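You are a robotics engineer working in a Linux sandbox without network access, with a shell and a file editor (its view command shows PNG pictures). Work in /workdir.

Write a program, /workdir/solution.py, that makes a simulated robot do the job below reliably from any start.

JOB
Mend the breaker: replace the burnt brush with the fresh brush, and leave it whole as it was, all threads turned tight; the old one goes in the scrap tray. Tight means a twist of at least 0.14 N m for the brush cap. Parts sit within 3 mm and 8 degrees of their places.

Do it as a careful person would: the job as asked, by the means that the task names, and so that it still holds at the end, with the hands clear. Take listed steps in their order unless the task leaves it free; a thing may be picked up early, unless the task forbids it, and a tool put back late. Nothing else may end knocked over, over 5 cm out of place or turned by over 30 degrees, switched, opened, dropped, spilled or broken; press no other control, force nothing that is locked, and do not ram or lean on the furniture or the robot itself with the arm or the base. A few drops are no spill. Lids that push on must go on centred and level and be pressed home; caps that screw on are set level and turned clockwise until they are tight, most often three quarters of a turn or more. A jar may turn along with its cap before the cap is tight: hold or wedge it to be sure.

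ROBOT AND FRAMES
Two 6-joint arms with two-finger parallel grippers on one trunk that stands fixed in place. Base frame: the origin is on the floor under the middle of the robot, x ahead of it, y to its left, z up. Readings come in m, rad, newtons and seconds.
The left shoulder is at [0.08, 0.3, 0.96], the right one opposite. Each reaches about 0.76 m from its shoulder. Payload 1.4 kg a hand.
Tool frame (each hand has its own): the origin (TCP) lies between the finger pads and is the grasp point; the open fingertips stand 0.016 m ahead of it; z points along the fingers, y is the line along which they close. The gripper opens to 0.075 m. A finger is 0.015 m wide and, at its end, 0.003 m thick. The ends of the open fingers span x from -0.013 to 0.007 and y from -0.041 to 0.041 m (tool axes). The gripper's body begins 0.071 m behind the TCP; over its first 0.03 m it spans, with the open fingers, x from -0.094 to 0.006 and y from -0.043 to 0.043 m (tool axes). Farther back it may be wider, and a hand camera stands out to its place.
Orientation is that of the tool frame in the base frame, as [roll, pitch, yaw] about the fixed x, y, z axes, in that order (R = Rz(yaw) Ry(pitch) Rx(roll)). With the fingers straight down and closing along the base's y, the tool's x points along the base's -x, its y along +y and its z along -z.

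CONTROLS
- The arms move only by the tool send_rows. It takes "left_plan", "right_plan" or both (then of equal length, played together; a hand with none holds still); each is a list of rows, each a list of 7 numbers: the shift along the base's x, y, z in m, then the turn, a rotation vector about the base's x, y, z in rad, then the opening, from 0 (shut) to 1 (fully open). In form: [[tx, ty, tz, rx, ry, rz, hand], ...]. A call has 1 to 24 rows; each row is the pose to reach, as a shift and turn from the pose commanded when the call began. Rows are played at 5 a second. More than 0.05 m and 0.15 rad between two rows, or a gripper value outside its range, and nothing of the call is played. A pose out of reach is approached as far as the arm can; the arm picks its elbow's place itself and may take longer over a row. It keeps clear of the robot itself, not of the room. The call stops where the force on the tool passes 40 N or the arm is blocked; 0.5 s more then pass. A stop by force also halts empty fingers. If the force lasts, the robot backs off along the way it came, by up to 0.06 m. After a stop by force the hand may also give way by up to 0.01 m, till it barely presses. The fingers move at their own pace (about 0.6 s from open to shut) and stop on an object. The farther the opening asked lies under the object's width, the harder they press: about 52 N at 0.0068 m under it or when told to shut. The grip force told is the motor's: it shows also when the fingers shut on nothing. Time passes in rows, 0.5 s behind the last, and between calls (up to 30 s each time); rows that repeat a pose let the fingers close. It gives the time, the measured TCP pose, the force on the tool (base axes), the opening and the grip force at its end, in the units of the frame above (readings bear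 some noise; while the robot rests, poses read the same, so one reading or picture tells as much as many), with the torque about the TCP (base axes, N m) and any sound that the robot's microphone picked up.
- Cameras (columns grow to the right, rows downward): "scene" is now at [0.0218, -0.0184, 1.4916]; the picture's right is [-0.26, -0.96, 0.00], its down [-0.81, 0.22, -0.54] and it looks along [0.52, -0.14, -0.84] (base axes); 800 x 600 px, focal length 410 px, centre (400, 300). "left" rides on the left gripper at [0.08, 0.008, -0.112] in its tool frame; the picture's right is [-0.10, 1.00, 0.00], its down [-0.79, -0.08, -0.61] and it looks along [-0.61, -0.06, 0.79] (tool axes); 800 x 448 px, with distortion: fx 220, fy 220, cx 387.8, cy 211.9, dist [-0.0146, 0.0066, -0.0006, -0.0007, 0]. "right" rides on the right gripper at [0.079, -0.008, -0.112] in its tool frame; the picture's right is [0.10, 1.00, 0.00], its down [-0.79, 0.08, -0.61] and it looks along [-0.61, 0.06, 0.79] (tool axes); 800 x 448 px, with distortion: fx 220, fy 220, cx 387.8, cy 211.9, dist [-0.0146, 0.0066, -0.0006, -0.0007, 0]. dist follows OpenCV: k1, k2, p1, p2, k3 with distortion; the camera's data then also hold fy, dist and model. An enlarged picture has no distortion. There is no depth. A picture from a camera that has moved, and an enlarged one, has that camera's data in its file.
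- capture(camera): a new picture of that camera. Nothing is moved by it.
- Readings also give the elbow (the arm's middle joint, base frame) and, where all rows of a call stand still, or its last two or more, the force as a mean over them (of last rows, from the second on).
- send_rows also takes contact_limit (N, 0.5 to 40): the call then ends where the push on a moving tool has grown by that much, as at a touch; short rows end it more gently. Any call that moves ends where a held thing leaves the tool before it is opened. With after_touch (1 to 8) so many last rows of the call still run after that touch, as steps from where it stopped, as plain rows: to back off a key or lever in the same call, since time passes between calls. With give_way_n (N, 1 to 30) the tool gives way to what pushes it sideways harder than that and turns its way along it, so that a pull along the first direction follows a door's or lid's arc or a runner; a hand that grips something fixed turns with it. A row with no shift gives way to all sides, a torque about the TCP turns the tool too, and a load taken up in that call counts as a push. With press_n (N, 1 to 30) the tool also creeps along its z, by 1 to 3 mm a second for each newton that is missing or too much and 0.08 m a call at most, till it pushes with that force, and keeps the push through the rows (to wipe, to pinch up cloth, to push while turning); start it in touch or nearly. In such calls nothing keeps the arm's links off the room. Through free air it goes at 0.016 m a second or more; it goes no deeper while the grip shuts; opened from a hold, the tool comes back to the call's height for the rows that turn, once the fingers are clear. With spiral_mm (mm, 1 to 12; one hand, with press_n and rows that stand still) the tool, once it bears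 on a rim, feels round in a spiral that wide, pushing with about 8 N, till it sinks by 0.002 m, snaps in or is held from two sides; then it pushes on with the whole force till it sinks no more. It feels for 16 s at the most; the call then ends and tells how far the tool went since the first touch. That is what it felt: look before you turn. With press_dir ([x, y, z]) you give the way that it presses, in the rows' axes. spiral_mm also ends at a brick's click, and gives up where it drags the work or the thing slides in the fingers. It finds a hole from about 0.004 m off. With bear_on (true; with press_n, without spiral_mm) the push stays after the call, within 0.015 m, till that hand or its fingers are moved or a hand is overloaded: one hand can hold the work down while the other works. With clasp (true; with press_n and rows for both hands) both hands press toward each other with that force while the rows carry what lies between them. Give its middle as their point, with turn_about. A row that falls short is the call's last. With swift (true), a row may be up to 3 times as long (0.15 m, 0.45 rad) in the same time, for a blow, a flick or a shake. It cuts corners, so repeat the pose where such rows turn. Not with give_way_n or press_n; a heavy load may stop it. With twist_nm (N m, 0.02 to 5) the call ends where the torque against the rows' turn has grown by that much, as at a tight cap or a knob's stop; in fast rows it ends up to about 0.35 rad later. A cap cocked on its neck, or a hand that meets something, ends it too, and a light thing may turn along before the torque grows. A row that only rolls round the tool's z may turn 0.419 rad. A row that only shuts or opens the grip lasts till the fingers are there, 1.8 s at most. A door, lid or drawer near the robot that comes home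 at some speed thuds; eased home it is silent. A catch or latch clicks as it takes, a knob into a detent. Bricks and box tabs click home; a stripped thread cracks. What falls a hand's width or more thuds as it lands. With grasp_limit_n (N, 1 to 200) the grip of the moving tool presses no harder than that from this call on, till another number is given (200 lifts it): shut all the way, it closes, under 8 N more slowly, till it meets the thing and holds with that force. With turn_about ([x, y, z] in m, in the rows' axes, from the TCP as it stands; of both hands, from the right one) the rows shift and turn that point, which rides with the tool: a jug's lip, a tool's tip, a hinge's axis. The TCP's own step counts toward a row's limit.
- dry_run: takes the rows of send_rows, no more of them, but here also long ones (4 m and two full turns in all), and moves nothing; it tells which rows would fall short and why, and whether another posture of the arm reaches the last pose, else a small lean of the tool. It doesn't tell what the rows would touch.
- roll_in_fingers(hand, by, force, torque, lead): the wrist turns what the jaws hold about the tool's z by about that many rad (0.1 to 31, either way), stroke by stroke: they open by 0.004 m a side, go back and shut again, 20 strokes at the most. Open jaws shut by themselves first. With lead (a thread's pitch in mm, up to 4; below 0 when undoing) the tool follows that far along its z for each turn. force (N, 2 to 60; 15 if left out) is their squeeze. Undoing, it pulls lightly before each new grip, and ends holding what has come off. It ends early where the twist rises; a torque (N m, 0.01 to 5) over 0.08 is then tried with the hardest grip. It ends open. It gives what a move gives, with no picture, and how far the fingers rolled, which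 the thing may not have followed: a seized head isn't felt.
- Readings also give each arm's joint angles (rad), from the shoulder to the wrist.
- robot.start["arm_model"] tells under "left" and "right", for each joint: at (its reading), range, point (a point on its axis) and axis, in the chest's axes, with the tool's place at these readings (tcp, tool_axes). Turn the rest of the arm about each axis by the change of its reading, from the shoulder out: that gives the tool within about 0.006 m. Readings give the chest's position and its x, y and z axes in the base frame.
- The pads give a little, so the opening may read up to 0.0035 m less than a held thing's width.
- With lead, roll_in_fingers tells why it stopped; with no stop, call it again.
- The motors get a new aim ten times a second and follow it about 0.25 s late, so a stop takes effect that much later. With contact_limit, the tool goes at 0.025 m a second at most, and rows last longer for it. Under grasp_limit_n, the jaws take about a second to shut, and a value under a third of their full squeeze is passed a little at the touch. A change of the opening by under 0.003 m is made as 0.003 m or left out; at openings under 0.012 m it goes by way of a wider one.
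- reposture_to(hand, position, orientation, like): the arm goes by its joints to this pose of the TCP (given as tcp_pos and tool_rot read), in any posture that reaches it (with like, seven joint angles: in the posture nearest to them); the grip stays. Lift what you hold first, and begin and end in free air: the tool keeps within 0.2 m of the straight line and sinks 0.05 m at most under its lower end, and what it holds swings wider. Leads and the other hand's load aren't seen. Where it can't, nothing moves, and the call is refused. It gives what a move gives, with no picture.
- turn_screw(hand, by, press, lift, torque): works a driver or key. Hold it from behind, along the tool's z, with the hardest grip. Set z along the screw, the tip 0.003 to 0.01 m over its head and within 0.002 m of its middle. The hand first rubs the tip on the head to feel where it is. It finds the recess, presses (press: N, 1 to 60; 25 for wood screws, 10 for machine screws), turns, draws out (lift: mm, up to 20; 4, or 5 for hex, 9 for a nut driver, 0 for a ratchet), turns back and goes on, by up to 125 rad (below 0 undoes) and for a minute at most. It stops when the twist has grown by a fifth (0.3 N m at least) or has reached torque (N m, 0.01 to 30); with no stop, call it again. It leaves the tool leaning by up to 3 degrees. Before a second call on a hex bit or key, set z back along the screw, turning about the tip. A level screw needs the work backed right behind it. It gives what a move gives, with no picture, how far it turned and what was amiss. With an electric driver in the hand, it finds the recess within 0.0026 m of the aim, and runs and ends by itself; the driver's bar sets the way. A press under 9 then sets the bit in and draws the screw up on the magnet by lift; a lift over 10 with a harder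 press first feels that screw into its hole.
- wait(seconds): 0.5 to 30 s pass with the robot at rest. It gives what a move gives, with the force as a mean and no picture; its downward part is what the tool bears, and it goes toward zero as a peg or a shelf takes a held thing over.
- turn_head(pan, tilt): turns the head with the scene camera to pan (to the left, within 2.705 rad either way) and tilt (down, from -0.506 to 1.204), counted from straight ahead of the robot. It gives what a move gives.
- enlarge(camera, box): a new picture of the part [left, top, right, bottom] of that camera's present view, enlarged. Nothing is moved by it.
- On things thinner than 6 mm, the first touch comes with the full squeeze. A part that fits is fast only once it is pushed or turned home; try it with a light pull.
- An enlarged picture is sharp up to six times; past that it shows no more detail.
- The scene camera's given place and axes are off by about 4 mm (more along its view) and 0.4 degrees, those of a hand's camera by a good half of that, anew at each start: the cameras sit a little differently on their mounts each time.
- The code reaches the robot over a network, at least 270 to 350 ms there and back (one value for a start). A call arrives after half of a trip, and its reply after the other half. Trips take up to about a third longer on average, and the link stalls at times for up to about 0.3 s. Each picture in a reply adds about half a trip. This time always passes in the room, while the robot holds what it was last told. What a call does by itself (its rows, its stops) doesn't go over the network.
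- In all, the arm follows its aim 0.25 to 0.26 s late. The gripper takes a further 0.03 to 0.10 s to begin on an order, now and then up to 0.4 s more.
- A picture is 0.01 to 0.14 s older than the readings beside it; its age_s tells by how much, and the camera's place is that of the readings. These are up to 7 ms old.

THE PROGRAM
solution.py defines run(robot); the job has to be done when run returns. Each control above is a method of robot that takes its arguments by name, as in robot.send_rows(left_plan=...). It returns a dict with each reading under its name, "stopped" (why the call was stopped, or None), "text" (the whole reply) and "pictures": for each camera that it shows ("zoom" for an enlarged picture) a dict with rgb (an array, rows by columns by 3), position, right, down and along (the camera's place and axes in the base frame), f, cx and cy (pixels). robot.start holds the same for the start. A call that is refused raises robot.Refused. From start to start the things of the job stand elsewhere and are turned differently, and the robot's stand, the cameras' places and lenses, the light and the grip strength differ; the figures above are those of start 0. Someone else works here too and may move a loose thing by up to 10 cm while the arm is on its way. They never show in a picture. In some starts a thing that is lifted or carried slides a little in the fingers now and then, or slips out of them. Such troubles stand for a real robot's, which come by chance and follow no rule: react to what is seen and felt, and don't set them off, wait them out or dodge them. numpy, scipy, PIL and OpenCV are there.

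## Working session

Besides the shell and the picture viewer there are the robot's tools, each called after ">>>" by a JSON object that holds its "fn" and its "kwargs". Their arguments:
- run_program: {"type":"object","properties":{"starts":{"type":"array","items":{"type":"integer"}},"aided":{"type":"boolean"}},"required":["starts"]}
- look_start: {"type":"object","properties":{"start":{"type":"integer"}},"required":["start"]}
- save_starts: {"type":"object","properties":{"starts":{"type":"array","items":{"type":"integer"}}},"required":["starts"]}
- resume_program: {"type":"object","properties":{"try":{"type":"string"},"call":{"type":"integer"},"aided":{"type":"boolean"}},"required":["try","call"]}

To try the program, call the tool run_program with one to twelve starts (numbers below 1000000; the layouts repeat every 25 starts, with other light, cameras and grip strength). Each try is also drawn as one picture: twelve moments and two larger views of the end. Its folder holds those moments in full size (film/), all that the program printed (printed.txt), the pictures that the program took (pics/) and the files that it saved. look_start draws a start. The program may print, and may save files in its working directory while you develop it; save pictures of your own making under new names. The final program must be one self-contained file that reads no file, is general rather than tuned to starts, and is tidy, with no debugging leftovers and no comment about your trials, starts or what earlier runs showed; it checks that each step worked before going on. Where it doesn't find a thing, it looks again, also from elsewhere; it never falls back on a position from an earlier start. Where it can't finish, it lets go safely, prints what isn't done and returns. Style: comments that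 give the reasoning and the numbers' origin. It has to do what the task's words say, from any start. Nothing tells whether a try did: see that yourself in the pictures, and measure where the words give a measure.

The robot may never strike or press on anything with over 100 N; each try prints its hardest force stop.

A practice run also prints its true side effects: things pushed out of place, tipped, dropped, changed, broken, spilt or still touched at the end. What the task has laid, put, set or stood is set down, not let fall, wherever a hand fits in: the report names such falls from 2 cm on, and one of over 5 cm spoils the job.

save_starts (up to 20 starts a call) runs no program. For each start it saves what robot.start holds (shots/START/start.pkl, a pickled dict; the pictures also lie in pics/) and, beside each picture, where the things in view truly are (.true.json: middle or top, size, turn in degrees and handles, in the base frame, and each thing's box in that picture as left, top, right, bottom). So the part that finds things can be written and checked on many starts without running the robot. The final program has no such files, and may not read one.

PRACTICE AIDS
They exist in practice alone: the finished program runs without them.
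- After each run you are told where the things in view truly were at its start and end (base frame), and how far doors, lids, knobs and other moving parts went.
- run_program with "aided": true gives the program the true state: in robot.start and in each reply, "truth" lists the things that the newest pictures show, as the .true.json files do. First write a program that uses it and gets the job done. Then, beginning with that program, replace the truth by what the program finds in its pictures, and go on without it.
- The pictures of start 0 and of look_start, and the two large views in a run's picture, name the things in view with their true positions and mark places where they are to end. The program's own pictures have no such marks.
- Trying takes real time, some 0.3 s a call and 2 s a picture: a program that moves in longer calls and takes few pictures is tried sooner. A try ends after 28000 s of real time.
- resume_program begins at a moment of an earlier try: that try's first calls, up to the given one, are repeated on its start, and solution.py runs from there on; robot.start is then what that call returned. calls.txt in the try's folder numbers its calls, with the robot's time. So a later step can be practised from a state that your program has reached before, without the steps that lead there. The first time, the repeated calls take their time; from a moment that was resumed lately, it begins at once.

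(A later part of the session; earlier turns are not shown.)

View /workdir/v/c.png

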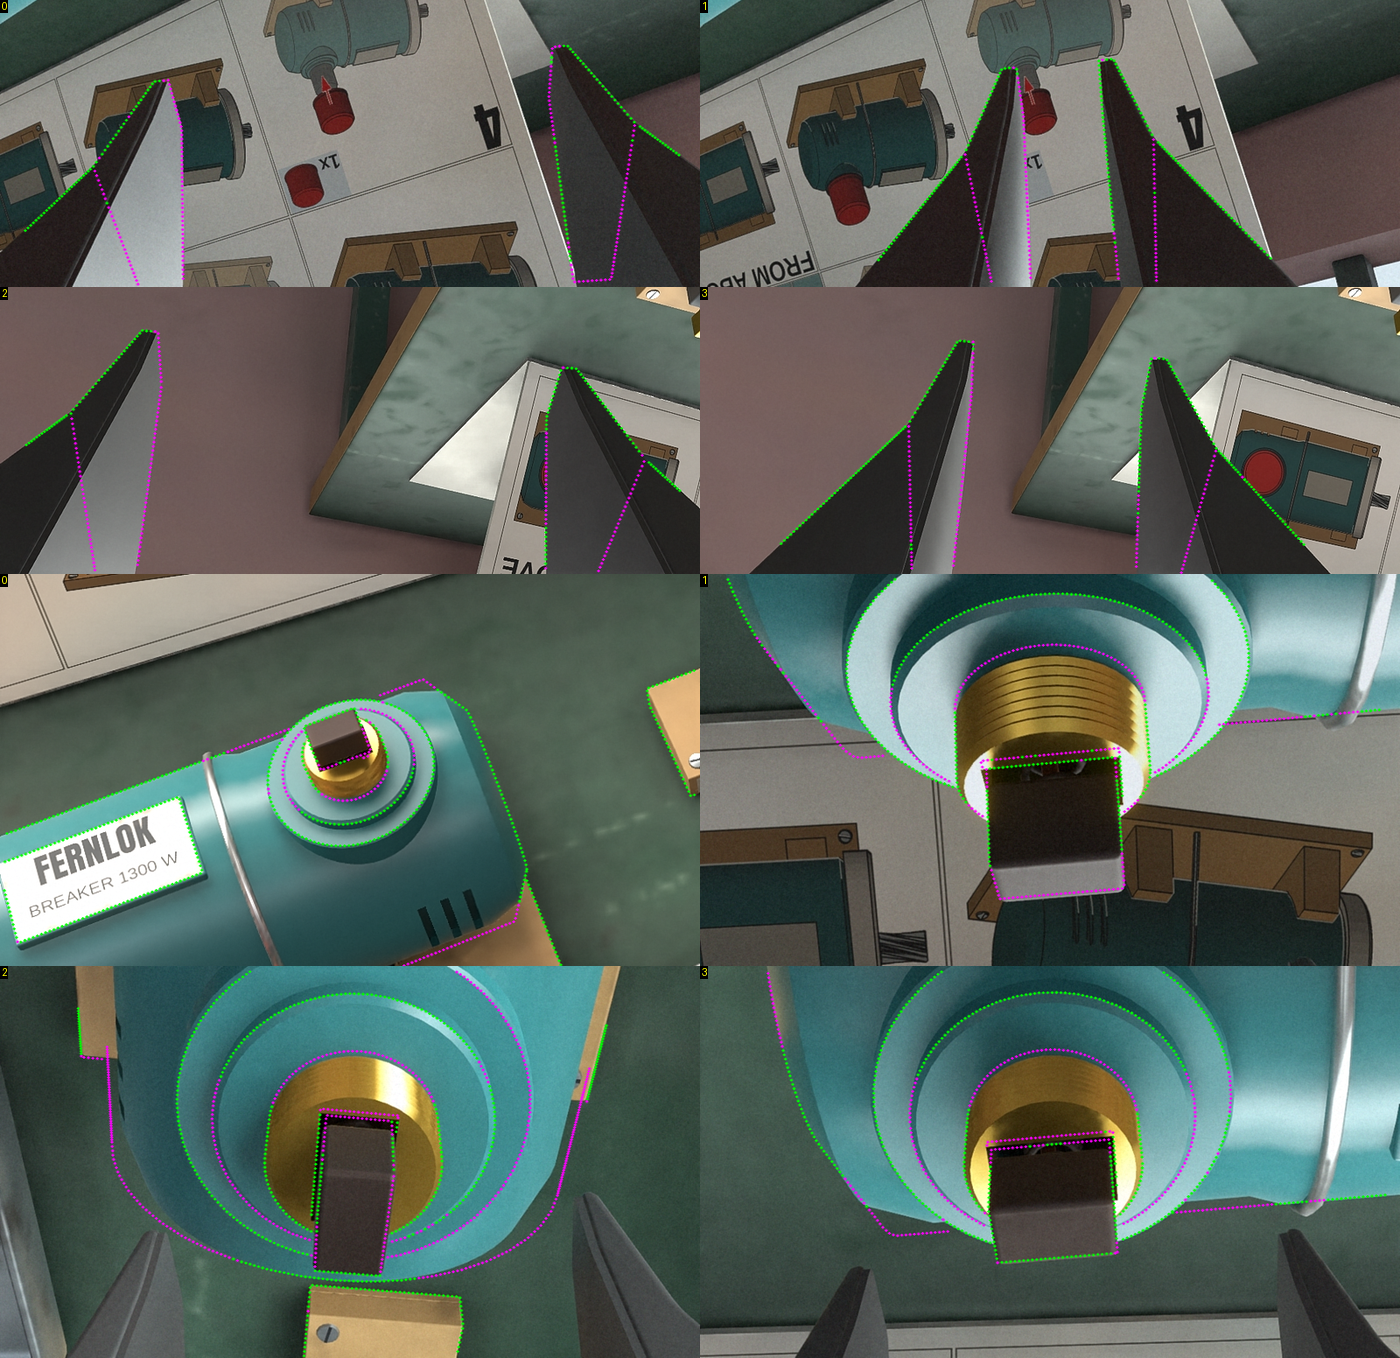

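```bash
cd /workdir && ls -la . src runs && cat src/a_geom.py src/b_fit.py src/c_shapes.py
```

```text
.:
total 112
drwxr-xr-x  9 agent agent  4096 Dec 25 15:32 .
drwxr-xr-x 22 root  root   4096 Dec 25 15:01 ..
drwxr-xr-x  2 agent agent  4096 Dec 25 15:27 __pycache__
-rw-r--r--  1 agent agent  3971 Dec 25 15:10 ba.py
-rw-r--r--  1 agent agent  1609 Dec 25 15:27 body.py
-rw-r--r--  1 agent agent   890 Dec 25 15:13 dev.py
-rw-r--r--  1 agent agent  1626 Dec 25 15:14 errm.py
-rw-r--r--  1 agent agent  1757 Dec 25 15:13 fitdims.py
-rw-r--r--  1 agent agent  2328 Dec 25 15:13 fitdims2.py
-rw-r--r--  1 agent agent  3005 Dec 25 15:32 fitfing.py
-rw-r--r--  1 agent agent  2576 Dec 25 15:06 kin.py
-rw-r--r--  1 agent agent  2502 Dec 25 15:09 lib0.py
-rw-r--r--  1 agent agent    50 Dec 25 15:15 mk.sh
drwxr-xr-x  2 agent agent  4096 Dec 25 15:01 pics
drwxr-xr-x 11 agent agent  4096 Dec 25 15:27 runs
-rw-r--r--  1 agent agent   760 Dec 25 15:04 sheet.py
drwxr-xr-x 22 agent agent  4096 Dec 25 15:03 shots
-rw-r--r--  1 agent agent 18124 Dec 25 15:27 solution.py
drwxr-xr-x  2 agent agent  4096 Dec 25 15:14 src
drwxr-xr-x  3 agent agent  4096 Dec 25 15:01 start0
-rw-r--r--  1 agent agent  1303 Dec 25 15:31 tri.py
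drwxr-xr-x  2 agent agent  4096 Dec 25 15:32 v
-rw-r--r--  1 agent agent  4285 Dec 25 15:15 x_arm.py

runs:
total 44
drwxr-xr-x 11 agent agent 4096 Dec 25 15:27 .
drwxr-xr-x  9 agent agent 4096 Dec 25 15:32 ..
drwxr-xr-x  4 agent agent 4096 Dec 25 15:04 002_start0
drwxr-xr-x  4 agent agent 4096 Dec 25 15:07 003_start0
drwxr-xr-x  4 agent agent 4096 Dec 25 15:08 004_start0
drwxr-xr-x  4 agent agent 4096 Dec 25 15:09 005_start0
drwxr-xr-x  4 agent agent 4096 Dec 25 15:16 006_start0
drwxr-xr-x  4 agent agent 4096 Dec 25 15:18 007_start0
drwxr-xr-x  4 agent agent 4096 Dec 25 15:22 008_start0
drwxr-xr-x  4 agent agent 4096 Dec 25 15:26 009_start0
drwxr-xr-x  4 agent agent 4096 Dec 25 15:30 010_start0

src:
total 28
drwxr-xr-x 2 agent agent 4096 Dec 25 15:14 .
drwxr-xr-x 9 agent agent 4096 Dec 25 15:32 ..
-rw-r--r-- 1 agent agent 1511 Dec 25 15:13 a_geom.py
-rw-r--r-- 1 agent agent 9923 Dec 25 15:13 b_fit.py
-rw-r--r-- 1 agent agent  796 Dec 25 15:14 c_shapes.py
import cv2
import numpy as np
from scipy.ndimage import gaussian_filter1d, map_coordinates
from scipy.spatial.transform import Rotation

MM = 0.001
DEG = np.pi / 180
UP = np.array([0.0, 0.0, 1.0])


# ---------------------------------------------------------------- poses (4 x 4 matrices)

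def pose(p=(0, 0, 0), R=None):
    T = np.eye(4)
    T[:3, 3] = p
    if R is not None:
        T[:3, :3] = R
    return T


def rot(v):
    return Rotation.from_rotvec(v).as_matrix()


def rotvec(R):
    return Rotation.from_matrix(R).as_rotvec()


def inv(T):
    return pose(-T[:3, :3].T @ T[:3, 3], T[:3, :3].T)


def apply(T, P):
    return np.asarray(P, float) @ T[:3, :3].T + T[:3, 3]


def nudged(T, x):
    """T shifted by x[:3] and turned about its own origin by x[3:], both in the outer axes."""
    return pose(T[:3, 3] + x[:3], rot(x[3:6]) @ T[:3, :3])


def gap(T, goal):
    """The nudge that takes T to goal."""
    return np.r_[goal[:3, 3] - T[:3, 3], rotvec(goal[:3, :3] @ T[:3, :3].T)]


def upright(p, yaw=0.0):
    return pose(p, rot(UP * yaw))


def yaw_of(T):
    return np.arctan2(T[1, 0], T[0, 0])


def tilt_of(T):
    return np.arccos(np.clip(T[2, 2], -1, 1))


def norm(v):
    return float(np.linalg.norm(v))


def wrap(a, period=2 * np.pi):
    return (a + period / 2) % period - period / 2


def tool_axes(yaw, lean):
    """Fingers down, then leaning by `lean` toward the heading `yaw`; the jaws close level."""
    return rot(UP * yaw) @ rot([0, -lean, 0]) @ np.diag([-1.0, 1.0, -1.0])


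# ---------------------------------------------------------------- fitting outlines to pictures

# A part's outline is sought as a step in a mix of log(R, G, B): brightness and colour cast
# only add constants to these, so the steps keep their size under any light.
CUES = {
    'wood': (1.0, 0.0, -1.0), 'teal': (-1.0, 0.0, 1.0), 'red': (1.0, -1.0, 0.0),
    'white': (1.0, 0.0, 0.0), 'dark': (-0.3, -0.4, -0.3), 'brass': (0.6, 0.4, -1.0),
    'bright': (0.3, 0.4, 0.3), 'grey': (0.8, -1.6, 0.8),
}


def box(x, y, z):
    return np.array([(a, b, c) for a in x for b in y for c in z], float)


def lathe(profile, n=48):
    """Corners of a round solid about z, from its (radius, height) pairs."""
    a = np.arange(n) * 2 * np.pi / n
    return np.vstack([np.c_[r * np.cos(a), r * np.sin(a), np.full(n, z)] for r, z in profile])


def placed(T, parts):
    """A shape is a list of convex parts (corners, cue), the nearest first; cue None only hides."""
    return [(apply(T, V), cue) for V, cue in parts]


def hiding(parts):
    return [(V, None) for V, _ in parts]


class View:
    """An undistorted picture and the pose at which its camera was read."""

    def __init__(self, pic):
        rgb = np.asarray(pic['rgb'])
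        self.f, self.c = float(pic['f']), np.array([pic['cx'], pic['cy']], float)
        if pic.get('dist') is not None and np.any(pic['dist']):
            K = np.array([[self.f, 0, self.c[0] - 0.5], [0, self.f, self.c[1] - 0.5], [0, 0, 1]])
            rgb = cv2.undistort(rgb, K, np.array(pic['dist'], float))
        self.rgb = rgb.astype(np.float32)
        self.log = np.log(cv2.GaussianBlur(self.rgb, (0, 0), 0.8) + 12)
        axes = np.array([pic['right'], pic['down'], pic['along']], float).T
        self.read = pose(pic['position'], Rotation.from_matrix(axes).as_matrix())
        self.size = np.array(rgb.shape[1::-1])

    def project(self, P):
        """Pixels of points given in the camera's own frame."""
        return self.f * P[..., :2] / np.maximum(P[..., 2:], 0.01) + self.c

    def on_level(self, cam, uv, z):
        """Where the rays of pixels uv meet the height z, the camera standing at cam."""
        uv = np.asarray(uv, float)
        ray = np.concatenate([(uv - self.c) / self.f, np.ones(uv.shape[:-1] + (1,))], -1)
        ray = ray @ cam[:3, :3].T
        return cam[:3, 3] + ray * (z - cam[2, 3]) / np.minimum(ray[..., 2:], -1e-3)


def sample(img, uv):
    """Bilinear look-up; pixel centres lie at half numbers."""
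    flat = (uv.reshape(-1, 2) - 0.5).T[::-1]
    out = [map_coordinates(img[..., k], flat, order=1, mode='nearest') for k in range(3)]
    return np.stack(out, -1).reshape(uv.shape[:-1] + (3,))


class Outline:
    """Points along the visible outline of parts (in the camera's frame), tied to their corners."""

    def __init__(self, view, parts, step=6.0, margin=4):
        self.view = view
        hidden = np.zeros(view.size[::-1], np.uint8)
        rows, first = [np.zeros((0, 9))], 0
        for k, (V, cue) in enumerate(parts):
            if V[:, 2].min() > 0.015:
                uv = view.project(V)
                hull = cv2.convexHull(uv.astype(np.float32), returnPoints=False).ravel()
                if cue and len(hull) > 2:
                    rows.append(self._walk(uv, hull, first, k, cue, step, hidden))
                corners = np.clip(uv[hull] - 0.5, -9000, 9000).round().astype(np.int32)
                cv2.fillConvexPoly(hidden, corners, 1)
                cv2.polylines(hidden, [corners], True, 1, 2 * margin)
            first += len(V)
        rows = np.vstack(rows)
        self.a, self.b, self.part = rows[:, :3].T.astype(int)
        self.t, self.normal, self.cue = rows[:, 3:4], rows[:, 4:6], rows[:, 6:]

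    def _walk(self, uv, hull, first, k, cue, step, hidden):
        nxt = np.roll(hull, -1)
        d = uv[nxt] - uv[hull]
        length = np.hypot(*d.T) + 1e-9
        ends = np.cumsum(length)
        s = np.arange(step / 2, min(ends[-1], 20000), step)
        i = np.searchsorted(ends, s)
        t = 1 - (ends[i] - s) / length[i]
        p = uv[hull[i]] + d[i] * t[:, None]
        n = d[i][:, ::-1] * [1, -1] / length[i, None]
        n *= np.sign(((p - uv[hull].mean(0)) * n).sum(1))[:, None]
        ok = ((p > 5) & (p < self.view.size - 5)).all(1)
        ok[ok] = hidden[p[ok, 1].astype(int), p[ok, 0].astype(int)] == 0
        return np.c_[hull[i] + first, nxt[i] + first, np.full(len(s), k), t, n,
                     np.tile(CUES[cue], (len(s), 1))][ok]

    def pixels(self, parts):
        V = np.vstack([V for V, _ in parts])
        return self.view.project(V[self.a] * (1 - self.t) + V[self.b] * self.t)

    def seek(self, uv, reach):
        """For each point the way along its normal to the best edge within reach, and its contrast."""
        s = np.arange(-reach - 5, reach + 5.01, 0.5)
        line = uv[:, None] + s[:, None] * self.normal[:, None]
        along = self.normal[:, None, ::-1] * [1.5, -1.5]
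        rgb = sum(sample(self.view.rgb, line + k * along) for k in (-1, 0, 1)) / 3
        cue = (np.log(gaussian_filter1d(rgb, 1.0, axis=1) + 12) * self.cue[:, None]).sum(2)
        drop = -gaussian_filter1d(cue, 2.4, axis=1, order=1) * 6
        peak = (drop >= np.roll(drop, 1, 1)) & (drop >= np.roll(drop, -1, 1)) & (abs(s) <= reach)
        score = np.tanh(drop / 0.25) * peak * np.exp(-0.5 * (s / (1.2 * reach)) ** 2)
        j = np.clip(score.argmax(1), 10, len(s) - 11)
        rows = np.arange(len(uv))[:, None]
        # The log shifts an edge toward its dark side, so the fine place is taken from the plain
        # colours: the steepest point of the change from the inner to the outer colour.
        near = rgb[rows, j[:, None] + np.arange(-10, 11)]
        change = near[:, 14:17].mean(1) - near[:, 4:7].mean(1)
        slope = gaussian_filter1d((near * change[:, None]).sum(2), 1.6, axis=1, order=1)
        m = 7 + slope[:, 7:14].argmax(1)
        lo, mid, hi = slope[rows, m[:, None] + [-1, 0, 1]].T
        fine = m - 10 + np.clip(0.5 * (lo - hi) / np.minimum(lo - 2 * mid + hi, -1e-6), -1, 1)
        return s[j] + 0.5 * fine, (drop * (score > 0))[rows[:, 0], j]


class Fit:
    """Moves the numbers x of model(x), a list of parts for each view, till the outlines match.

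    spread is how far x may lie from zero (one sigma). share is the part of the outline that
    found its edge, spread_left what doubt remains.
    """

    def __init__(self, views, model, spread, start=None):
        self.views, self.model, self.spread = views, model, np.asarray(spread, float)
        self.x = np.zeros(len(self.spread)) if start is None else np.array(start, float)
        self.share, self.count, self.spread_left = 0.0, 0, self.spread

    def _linear(self, step):
        parts = self.model(self.x)
        lines = [Outline(v, p, step) for v, p in zip(self.views, parts)]
        uv = [o.pixels(p) for o, p in zip(lines, parts)]
        moved = [self.model(self.x + 1e-5 * e) for e in np.eye(len(self.x))]
        J = [np.stack([(o.pixels(m[k]) - uv[k]) / 1e-5 for m in moved], -1)
             for k, o in enumerate(lines)]
        return lines, uv, J

    def search(self, widths=(32, 22, 15, 10, 7, 5), tries=700, seed=0):
        """Coarse stage: an ever narrower random search for the best inside-outside contrast."""
        rng = np.random.default_rng(seed)
        cov = np.diag(self.spread ** 2)
        for width in widths:
            lines, uv, J = self._linear(14.0)
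            if sum(map(len, uv)) < 8:
                break
            soft = [cv2.GaussianBlur(v.log, (0, 0), width / 3) for v in self.views]
            dx = np.zeros(len(self.x))
            for _ in range(2):
                trial = dx + rng.standard_normal((tries, len(dx))) @ np.linalg.cholesky(cov).T
                score = -0.4 * (((self.x + trial) / self.spread) ** 2).sum(1)
                for o, p, j, img in zip(lines, uv, J, soft):
                    at = p + np.einsum('nij,tj->tni', j, trial)
                    ends = [np.clip(at + k * 0.6 * width * o.normal, 0, o.view.size - 1).astype(int)
                            for k in (-1, 1)]
                    inner, outer = [img[e[..., 1], e[..., 0]] for e in ends]
                    score += np.tanh(((inner - outer) * o.cue).sum(2) / 0.3).sum(1)
                best = trial[np.argsort(-score)[:tries // 12]]
                dx = best.mean(0)
                cov = 0.3 * cov + np.atleast_2d(np.cov(best.T))
            self.x = self.x + dx
        return self

    def refine(self, reaches=(10, 7, 5, 3, 3)):
        """Fine stage: least squares on the found edges, with outliers weighed down."""
        prior = np.diag(self.spread ** -2.0)
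        for reach in reaches:
            lines, uv, J = self._linear(5.0)
            if sum(map(len, uv)) < 8:
                self.share, self.count = 0.0, 0
                break
            found = [o.seek(p, reach) if len(p) else (np.zeros(0),) * 2 for o, p in zip(lines, uv)]
            way, contrast = [np.concatenate(c) for c in zip(*found)]
            A = np.vstack([np.einsum('ni,nij->nj', o.normal, j) for o, j in zip(lines, J)])
            trust = np.clip(contrast / 0.12 - 0.3, 0, 1)
            dx = np.zeros(len(self.x))
            for scale in np.geomspace(reach, max(0.7, reach / 5), 6):
                # Neighbouring points err together: about eight count as one of half a pixel.
                w = trust / (1 + ((way - A @ dx) / scale) ** 2) ** 2 / (8 * 0.5 ** 2)
                H = (A.T * w) @ A + prior
                dx = np.linalg.solve(H, (A.T * w) @ way - prior @ self.x)
            self.x = self.x + dx
            self.lines, self.left = lines, way - A @ dx
            self.good = (abs(self.left) < 1.5) & (trust > 0.3)
            self.share, self.count = float(self.good.mean()), int(self.good.sum())
            self.cov = np.linalg.inv(H)
            self.spread_left = np.sqrt(np.diag(self.cov))
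        return self


# ---------------------------------------------------------------- the things' shapes

TABLE = 0.74
ALONG_X = np.array([[0, 0, 1.0], [0, 1, 0], [-1, 0, 0]])


def lying(profile):
    return lathe(profile) @ ALONG_X.T + [0, 0, 0.0578]


MOTOR = [
    (box([-0.1151, -0.055], [-0.0151, 0.0151], [0.1046]), 'white'),
    (lying([(0.046, -0.137), (0.046, -0.128)]), None),
    (lying([(0.046, -0.13), (0.046, 0.0336), (0.0305, 0.044)]), 'teal'),
    (lying([(0.0485, -0.1458), (0.0485, -0.139)]), 'white'),
    (box([-0.14, 0.044], [-0.062, 0.062], [0, 0.009]), 'wood'),
]
BLOCK = [(box([-0.026, 0.026], [-0.022, 0.022], [0, 0.0135]), 'wood')]
COVER = [(lathe([(0.0258, 0), (0.0251, 0.0372), (0.0225, 0.04)]), 'red')]
BRUSH = [(box([-0.0084, 0.0084], [-0.0049, 0.0049], [0.032, 0.0437]), 'brass')]
```

```bash
cd /workdir && cat x_arm.py body.py dev.py kin.py mk.sh sheet.py
```

```text
import pickle
np.set_printoptions(precision=2,suppress=True,linewidth=200)
def truth(r,name):
    for t in r.get('truth',[]):
        if t['name']==name: return t
def tell(r):
    for t in r.get('truth',[]):
        if 'brush' in t['name'] and 'leaf' not in t['name']: print('   truth',t['name'],t.get('centre'),t.get('size'),'yaw',t.get('yaw'),'tilt',t.get('tilt'))
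class Hand:
    def __init__(s,robot,side,err=None):
        s.r=robot; s.side=side; s.take(robot.start); s.g=min(1,s.w/0.075); s.err=np.zeros(6) if err is None else np.array(err)*([MM]*3+[DEG]*3); s.known=err is not None
    def take(s,r):
        k=s.side; s.last=r
        s.read=pose(r[k+'_tcp_pos'],Rotation.from_euler('xyz',r[k+'_tool_rot']).as_matrix())
        s.F=np.array(r[k+'_wrist_force']); s.T=np.array(r[k+'_wrist_torque']); s.w=r[k+'_gripper_width']; s.q=np.array(r[k+'_joint angles']); s.ff=r[k+'_finger_force']
        return r
    @property
    def true(s): return nudged(s.read,s.err)
    def rows(s,rows,**kw):
        r=s.r.send_rows(**{s.side+'_plan':[[float(x) for x in w] for w in rows]},**kw)
        s.take(r); s.g=rows[-1][6]
        if r['stopped']: print('  STOP',r['stopped'])
        extra=[l for l in r['text'].split('\n') if not l.startswith(('clock','left_','right_','chest','head','left joints','right joints'))]
        if extra: print('  NOTE',extra)
        return r
    def by(s,d,w=(0,0,0),g=None,v=0.03,va=0.12,hold=0,**kw):
        d=np.array(d,float); w=np.array(w,float); g=s.g if g is None else g
        n=max(1,int(np.ceil(max(np.linalg.norm(d)/v,np.linalg.norm(w)/va))))
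        m=int(np.ceil(n/(24-hold))); n=int(np.ceil(n/m))
        for j in range(m):
            r=s.rows([[*(d*(i+1)/n/m),*(w*(i+1)/n/m),g] for i in range(n)]+[[*(d/m),*(w/m),g]]*hold,**kw)
            if r['stopped']: break
        return r
    def to(s,G,n=1,**kw):
        for i in range(n):
            d=gap(s.true,G); E=rot(s.err[3:]).T
            r=s.by(E@d[:3],E@d[3:],**kw)
        return r
    def zoom(s,P=None,half=200,cam=None):
        M=MOUNT[s.side]; C=s.true@M
        p=apply(inv(C),P) if P is not None else apply(inv(M),[0,0,0.02]); u,v=220*p[:2]/p[2]+[387.8,211.9]; h=half*.56
        u=np.clip(u,half,800-half); v=np.clip(v,h,448-h)
        return s.r.enlarge(camera=s.side,box=[int(u-half),int(v-h),int(u+half),int(v+h)])
    def look(s,parts,P=None,half=220):
        r=s.zoom(P,half); v=View(r['pictures']['zoom']); M=MOUNT[s.side]; T=v.read@inv(M); T0=nudged(T,s.err)
        sp=[.005]*3+[1.5*DEG]*3 if s.known else [.012]*3+[4*DEG]*3
        ft=Fit([v],lambda x:[placed(inv(nudged(T0,x)@M),parts)],sp).search((15,10,7,5) if s.known else (32,22,15,10,7,5)).refine()
        s.err=gap(s.read,nudged(T0,ft.x)); s.known=True; s.fit=ft; s.pic=r
        print(f'  look err {1000*s.err[:3]} {s.err[3:]/DEG} share {ft.share:.2f} n {ft.count}')
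        return r
    def servo(s,G,parts,n=4,P=None,tol=.001):
        s.to(G,2)
        for i in range(n):
            s.look(parts,P); d=gap(s.true,G); print(f'  servo gap {1000*d[:3]} {d[3:]/DEG}')
            if norm(d[:3])<tol and norm(d[3:])<.7*DEG or i==n-1: break
            s.to(G,2)
    def show(s,tag=''):
        t=s.true; print(f'{tag} t={s.last["clock"]} p={1000*t[:3,3]} rot={rotvec(t[:3,:3]@tool_axes(0,0).T)/DEG} F={s.F} T={s.T} w={1000*s.w:.1f} ff={s.ff}')
def _m(p,r,d,a): return pose(p,Rotation.from_matrix(np.array([r,d,a]).T).as_matrix())
MOUNT={}
def mounts(start):
    for k in('left','right'):
        T=pose(start[k+'_tcp_pos'],Rotation.from_euler('xyz',start[k+'_tool_rot']).as_matrix()); MOUNT[k]=inv(T)@View(start['pictures'][k]).read
def szoom(robot,P,half=66):
    c=SC; d=np.array(P)-c['position']; u=c['cx']+c['f']*(d@c['right'])/(d@c['along']); v=c['cy']+c['f']*(d@c['down'])/(d@c['along']); h=half*.75
    u=np.clip(u,half,800-half); v=np.clip(v,h,600-h)
    return robot.enlarge(camera='scene',box=[int(u-half),int(v-h),int(u+half),int(v+h)])
S=upright([.393,.055,.74],-81*DEG)
STATION=placed(S,MOTOR)+placed(S@pose([.14,.02,.003]),BRUSH)+placed(S@pose([.14,.02,0]),BLOCK)
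def setup(robot):
    global SC
    st=pickle.load(open('/workdir/shots/0/start.pkl','rb')); mounts(st); SC=st['pictures']['scene']
def G(p,yaw=9,lean=10): return pose(p,tool_axes(yaw*DEG,lean*DEG))
C=np.array([.393,.055,0])
import sys; sys.path.insert(0,'/workdir')
from kin import Arm
def run(robot):
    setup(robot); st=pickle.load(open('/workdir/shots/0/start.pkl','rb'))
    rng=np.random.default_rng(1); out=[]; fing=[]
    H={'left':Hand(robot,'left',[-3,-15.4,4.9,-2.5,-6,2.9]),'right':Hand(robot,'right',[2,6,3,1,-4,-1.5])}
    H['left'].g=.7
    def shot(h,tag):
        a=robot.capture(camera=h.side)['pictures'][h.side]; b=h.zoom(C+[0,0.02,.81],200)['pictures']['zoom']
        out.append((h.side,tag,{k:v for k,v in h.last.items() if k!='pictures'},a,b))
    for k in('left','right'):
        h=H[k]; arm=Arm(st,k); sg=1 if k=='left' else -1
        h.by([0,0,.04])
        h.to(G([.33,sg*.3,.95],sg*-20,25),1)
        for g in (1,.67,.44,.22,0):
            h.by([0,0,0],g=g,hold=3); fing.append((k,h.w,robot.capture(camera=k)['pictures'][k],h.zoom(None,100)['pictures']['zoom']))
        h.by([0,0,0],g=.8,hold=3)
        n=0
        while n<26:
            p=np.array([rng.uniform(.29,.45),rng.uniform(-.08,.2) if k=='left' else rng.uniform(-.18,.08),rng.uniform(.915,.96)])
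            head=np.arctan2(*(C+[.1,0,0]-p)[1::-1])/DEG
            T=G(p,head+rng.uniform(-50,40)*sg,rng.uniform(3,30))
            Tr=nudged(T,-h.err)
            if arm.ik(Tr[:3,3]+[0,0,.01],Tr[:3,:3])[1]>1e-4: continue
            h.to(T,1); shot(h,'rand'); n+=1
        h.to(G(C+[0,0,.92],9,15 if k=='left' else 30),2)
        for ax in range(3):
            for d in (.012,.004,-.012,-.004):
                h.by(np.eye(3)[ax]*d); shot(h,'step')
        h.to(G([.35,sg*.33,.96],0,10),1)
    pickle.dump((out,fing),open('cal.pkl','wb'))
import json, pickle, glob, sys, os, time
from PIL import Image
from sheet import sheet
def load(*names):
    g=sys._getframe(1).f_globals
    exec(''.join(open(f).read() for f in sorted(glob.glob('/workdir/src/*.py')) if not names or os.path.basename(f)[0] in names),g)
def pic(f):
    import numpy as np
    j=json.load(open(f[:-4]+'.json')); j['rgb']=np.array(Image.open(f).convert('RGB')); return j
def draw(fit,k=0,crop=None,up=1):
    import numpy as np, cv2
    v=fit.views[k]; img=v.rgb.astype(np.uint8).copy()
    if up!=1: img=cv2.resize(img,None,fx=up,fy=up,interpolation=cv2.INTER_CUBIC)
    if not hasattr(fit,'lines'): return img
    o=fit.lines[k]; uv=o.pixels(fit.model(fit.x)[k]); a=sum(len(l.a) for l in fit.lines[:k])
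    for p,g in zip(uv,fit.good[a:]): cv2.circle(img,tuple(((p*up-.5)*16).astype(int)),16,(0,255,0) if g else (255,0,255),-1,cv2.LINE_AA,4)
    return img
import numpy as np, pickle
from scipy.spatial.transform import Rotation as Rot
from scipy.optimize import least_squares
class Arm:
    def __init__(s, start, side):
        m=start['arm_model'][side]; s.m=m
        s.idx=[0,1,3,4,5,6]
        s.q0=np.array(m['at'])[s.idx]; s.rng=np.array(m['range'])[s.idx]
        s.P=np.array(m['point'])[s.idx]+np.array(start['chest position']); s.A=np.array(m['axis'])[s.idx]
        s.A/=np.linalg.norm(s.A,axis=1)[:,None]
        s.p0=np.array(m['tcp'])+np.array(start['chest position']); s.R0=Rot.from_matrix(np.array(m['tool_axes']).T).as_matrix()
    def fk(s,q,jac=False):
        R=np.eye(3); t=np.zeros(3); ax=[];pt=[]
        for i in range(6):
            ax.append(R@s.A[i]); pt.append(R@s.P[i]+t)
            Ri=Rot.from_rotvec(s.A[i]*(q[i]-s.q0[i])).as_matrix()
            t=t+R@(s.P[i]-Ri@s.P[i]); R=R@Ri
        p=R@s.p0+t
        if jac:
            J=np.array([np.r_[np.cross(a,p-b),a] for a,b in zip(ax,pt)]).T
            return p,R@s.R0,J,np.array(pt)
        return p,R@s.R0
    def ik(s,p,R,q=None):
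        q=s.q0.copy() if q is None else q.copy()
        for it in range(60):
            pp,RR,J,_=s.fk(q,True)
            e=np.r_[p-pp,0.2*Rot.from_matrix(R@RR.T).as_rotvec()]
            J=J*np.array([1,1,1,.2,.2,.2])[:,None]
            if np.linalg.norm(e)<1e-5: break
            d=np.linalg.solve(J.T@J+1e-4*np.eye(6),J.T@e)
            d*=min(1,0.4/np.abs(d).max())
            q=np.clip(q+d,s.rng[:,0],s.rng[:,1])
        return q,np.linalg.norm(e)
DOWN=np.diag([-1.,1,-1])
def tool(yaw,lean=0,side=0):
    return Rot.from_euler('z',yaw,degrees=True).as_matrix()@Rot.from_euler('y',-lean,degrees=True).as_matrix()@Rot.from_euler('x',side,degrees=True).as_matrix()@DOWN
if __name__=='__main__':
    np.set_printoptions(precision=2,suppress=True,linewidth=200)
    st=pickle.load(open('shots/0/start.pkl','rb'))
    arms={k:Arm(st,k) for k in('left','right')}
    for c in [(0.393,0.055),(0.443,0.155),(0.443,0.105),(0.443,0.055),(0.493,0.105),(0.443,0.005),(0.443,-0.045)]:
        for k,a in arms.items():
            for z in (0.87,0.91):
                ok=[y for y in range(-180,181,15) if a.ik(np.array([*c,z]),tool(y))[1]<2e-4]
                print('cap',c,k,z,ok)
        for k,a in arms.items():
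            ok=[l for l in range(-10,61,5) if a.ik(np.array([*c,0.90]),tool(9,l))[1]<2e-4]
            f=np.array([c[0]+0.042,c[1]-0.135,0.83])
            ok2=[l for l in range(-10,61,5) if a.ik(f,tool(9,l))[1]<2e-4]
            print('  brush lean holder',k,ok[:1],ok[-1:],'stand',ok2[:1],ok2[-1:])
cat src/[abc]_*.py x_arm.py body.py > solution.py
import sys
from PIL import Image, ImageDraw
def sheet(files,out,cols=3,w=533,labels=None):
    ims=[Image.open(f).convert('RGB') if isinstance(f,str) else Image.fromarray(f) for f in files]
    h=max(int(w*i.height/i.width) for i in ims)
    rows=(len(ims)+cols-1)//cols
    S=Image.new('RGB',(cols*w,rows*h))
    for k,i in enumerate(ims):
        t=i.resize((w,int(w*i.height/i.width)),Image.LANCZOS)
        lab=labels[k] if labels else (files[k][-34:] if isinstance(files[k],str) else str(k))
        d=ImageDraw.Draw(t); d.rectangle((0,0,7*len(lab),12),fill='black'); d.text((2,0),lab,fill='yellow')
        S.paste(t,((k%cols)*w,(k//cols)*h))
    S.save(out)
if __name__=='__main__':
    sheet(sys.argv[4:],sys.argv[1],int(sys.argv[2]),int(sys.argv[3]))
```

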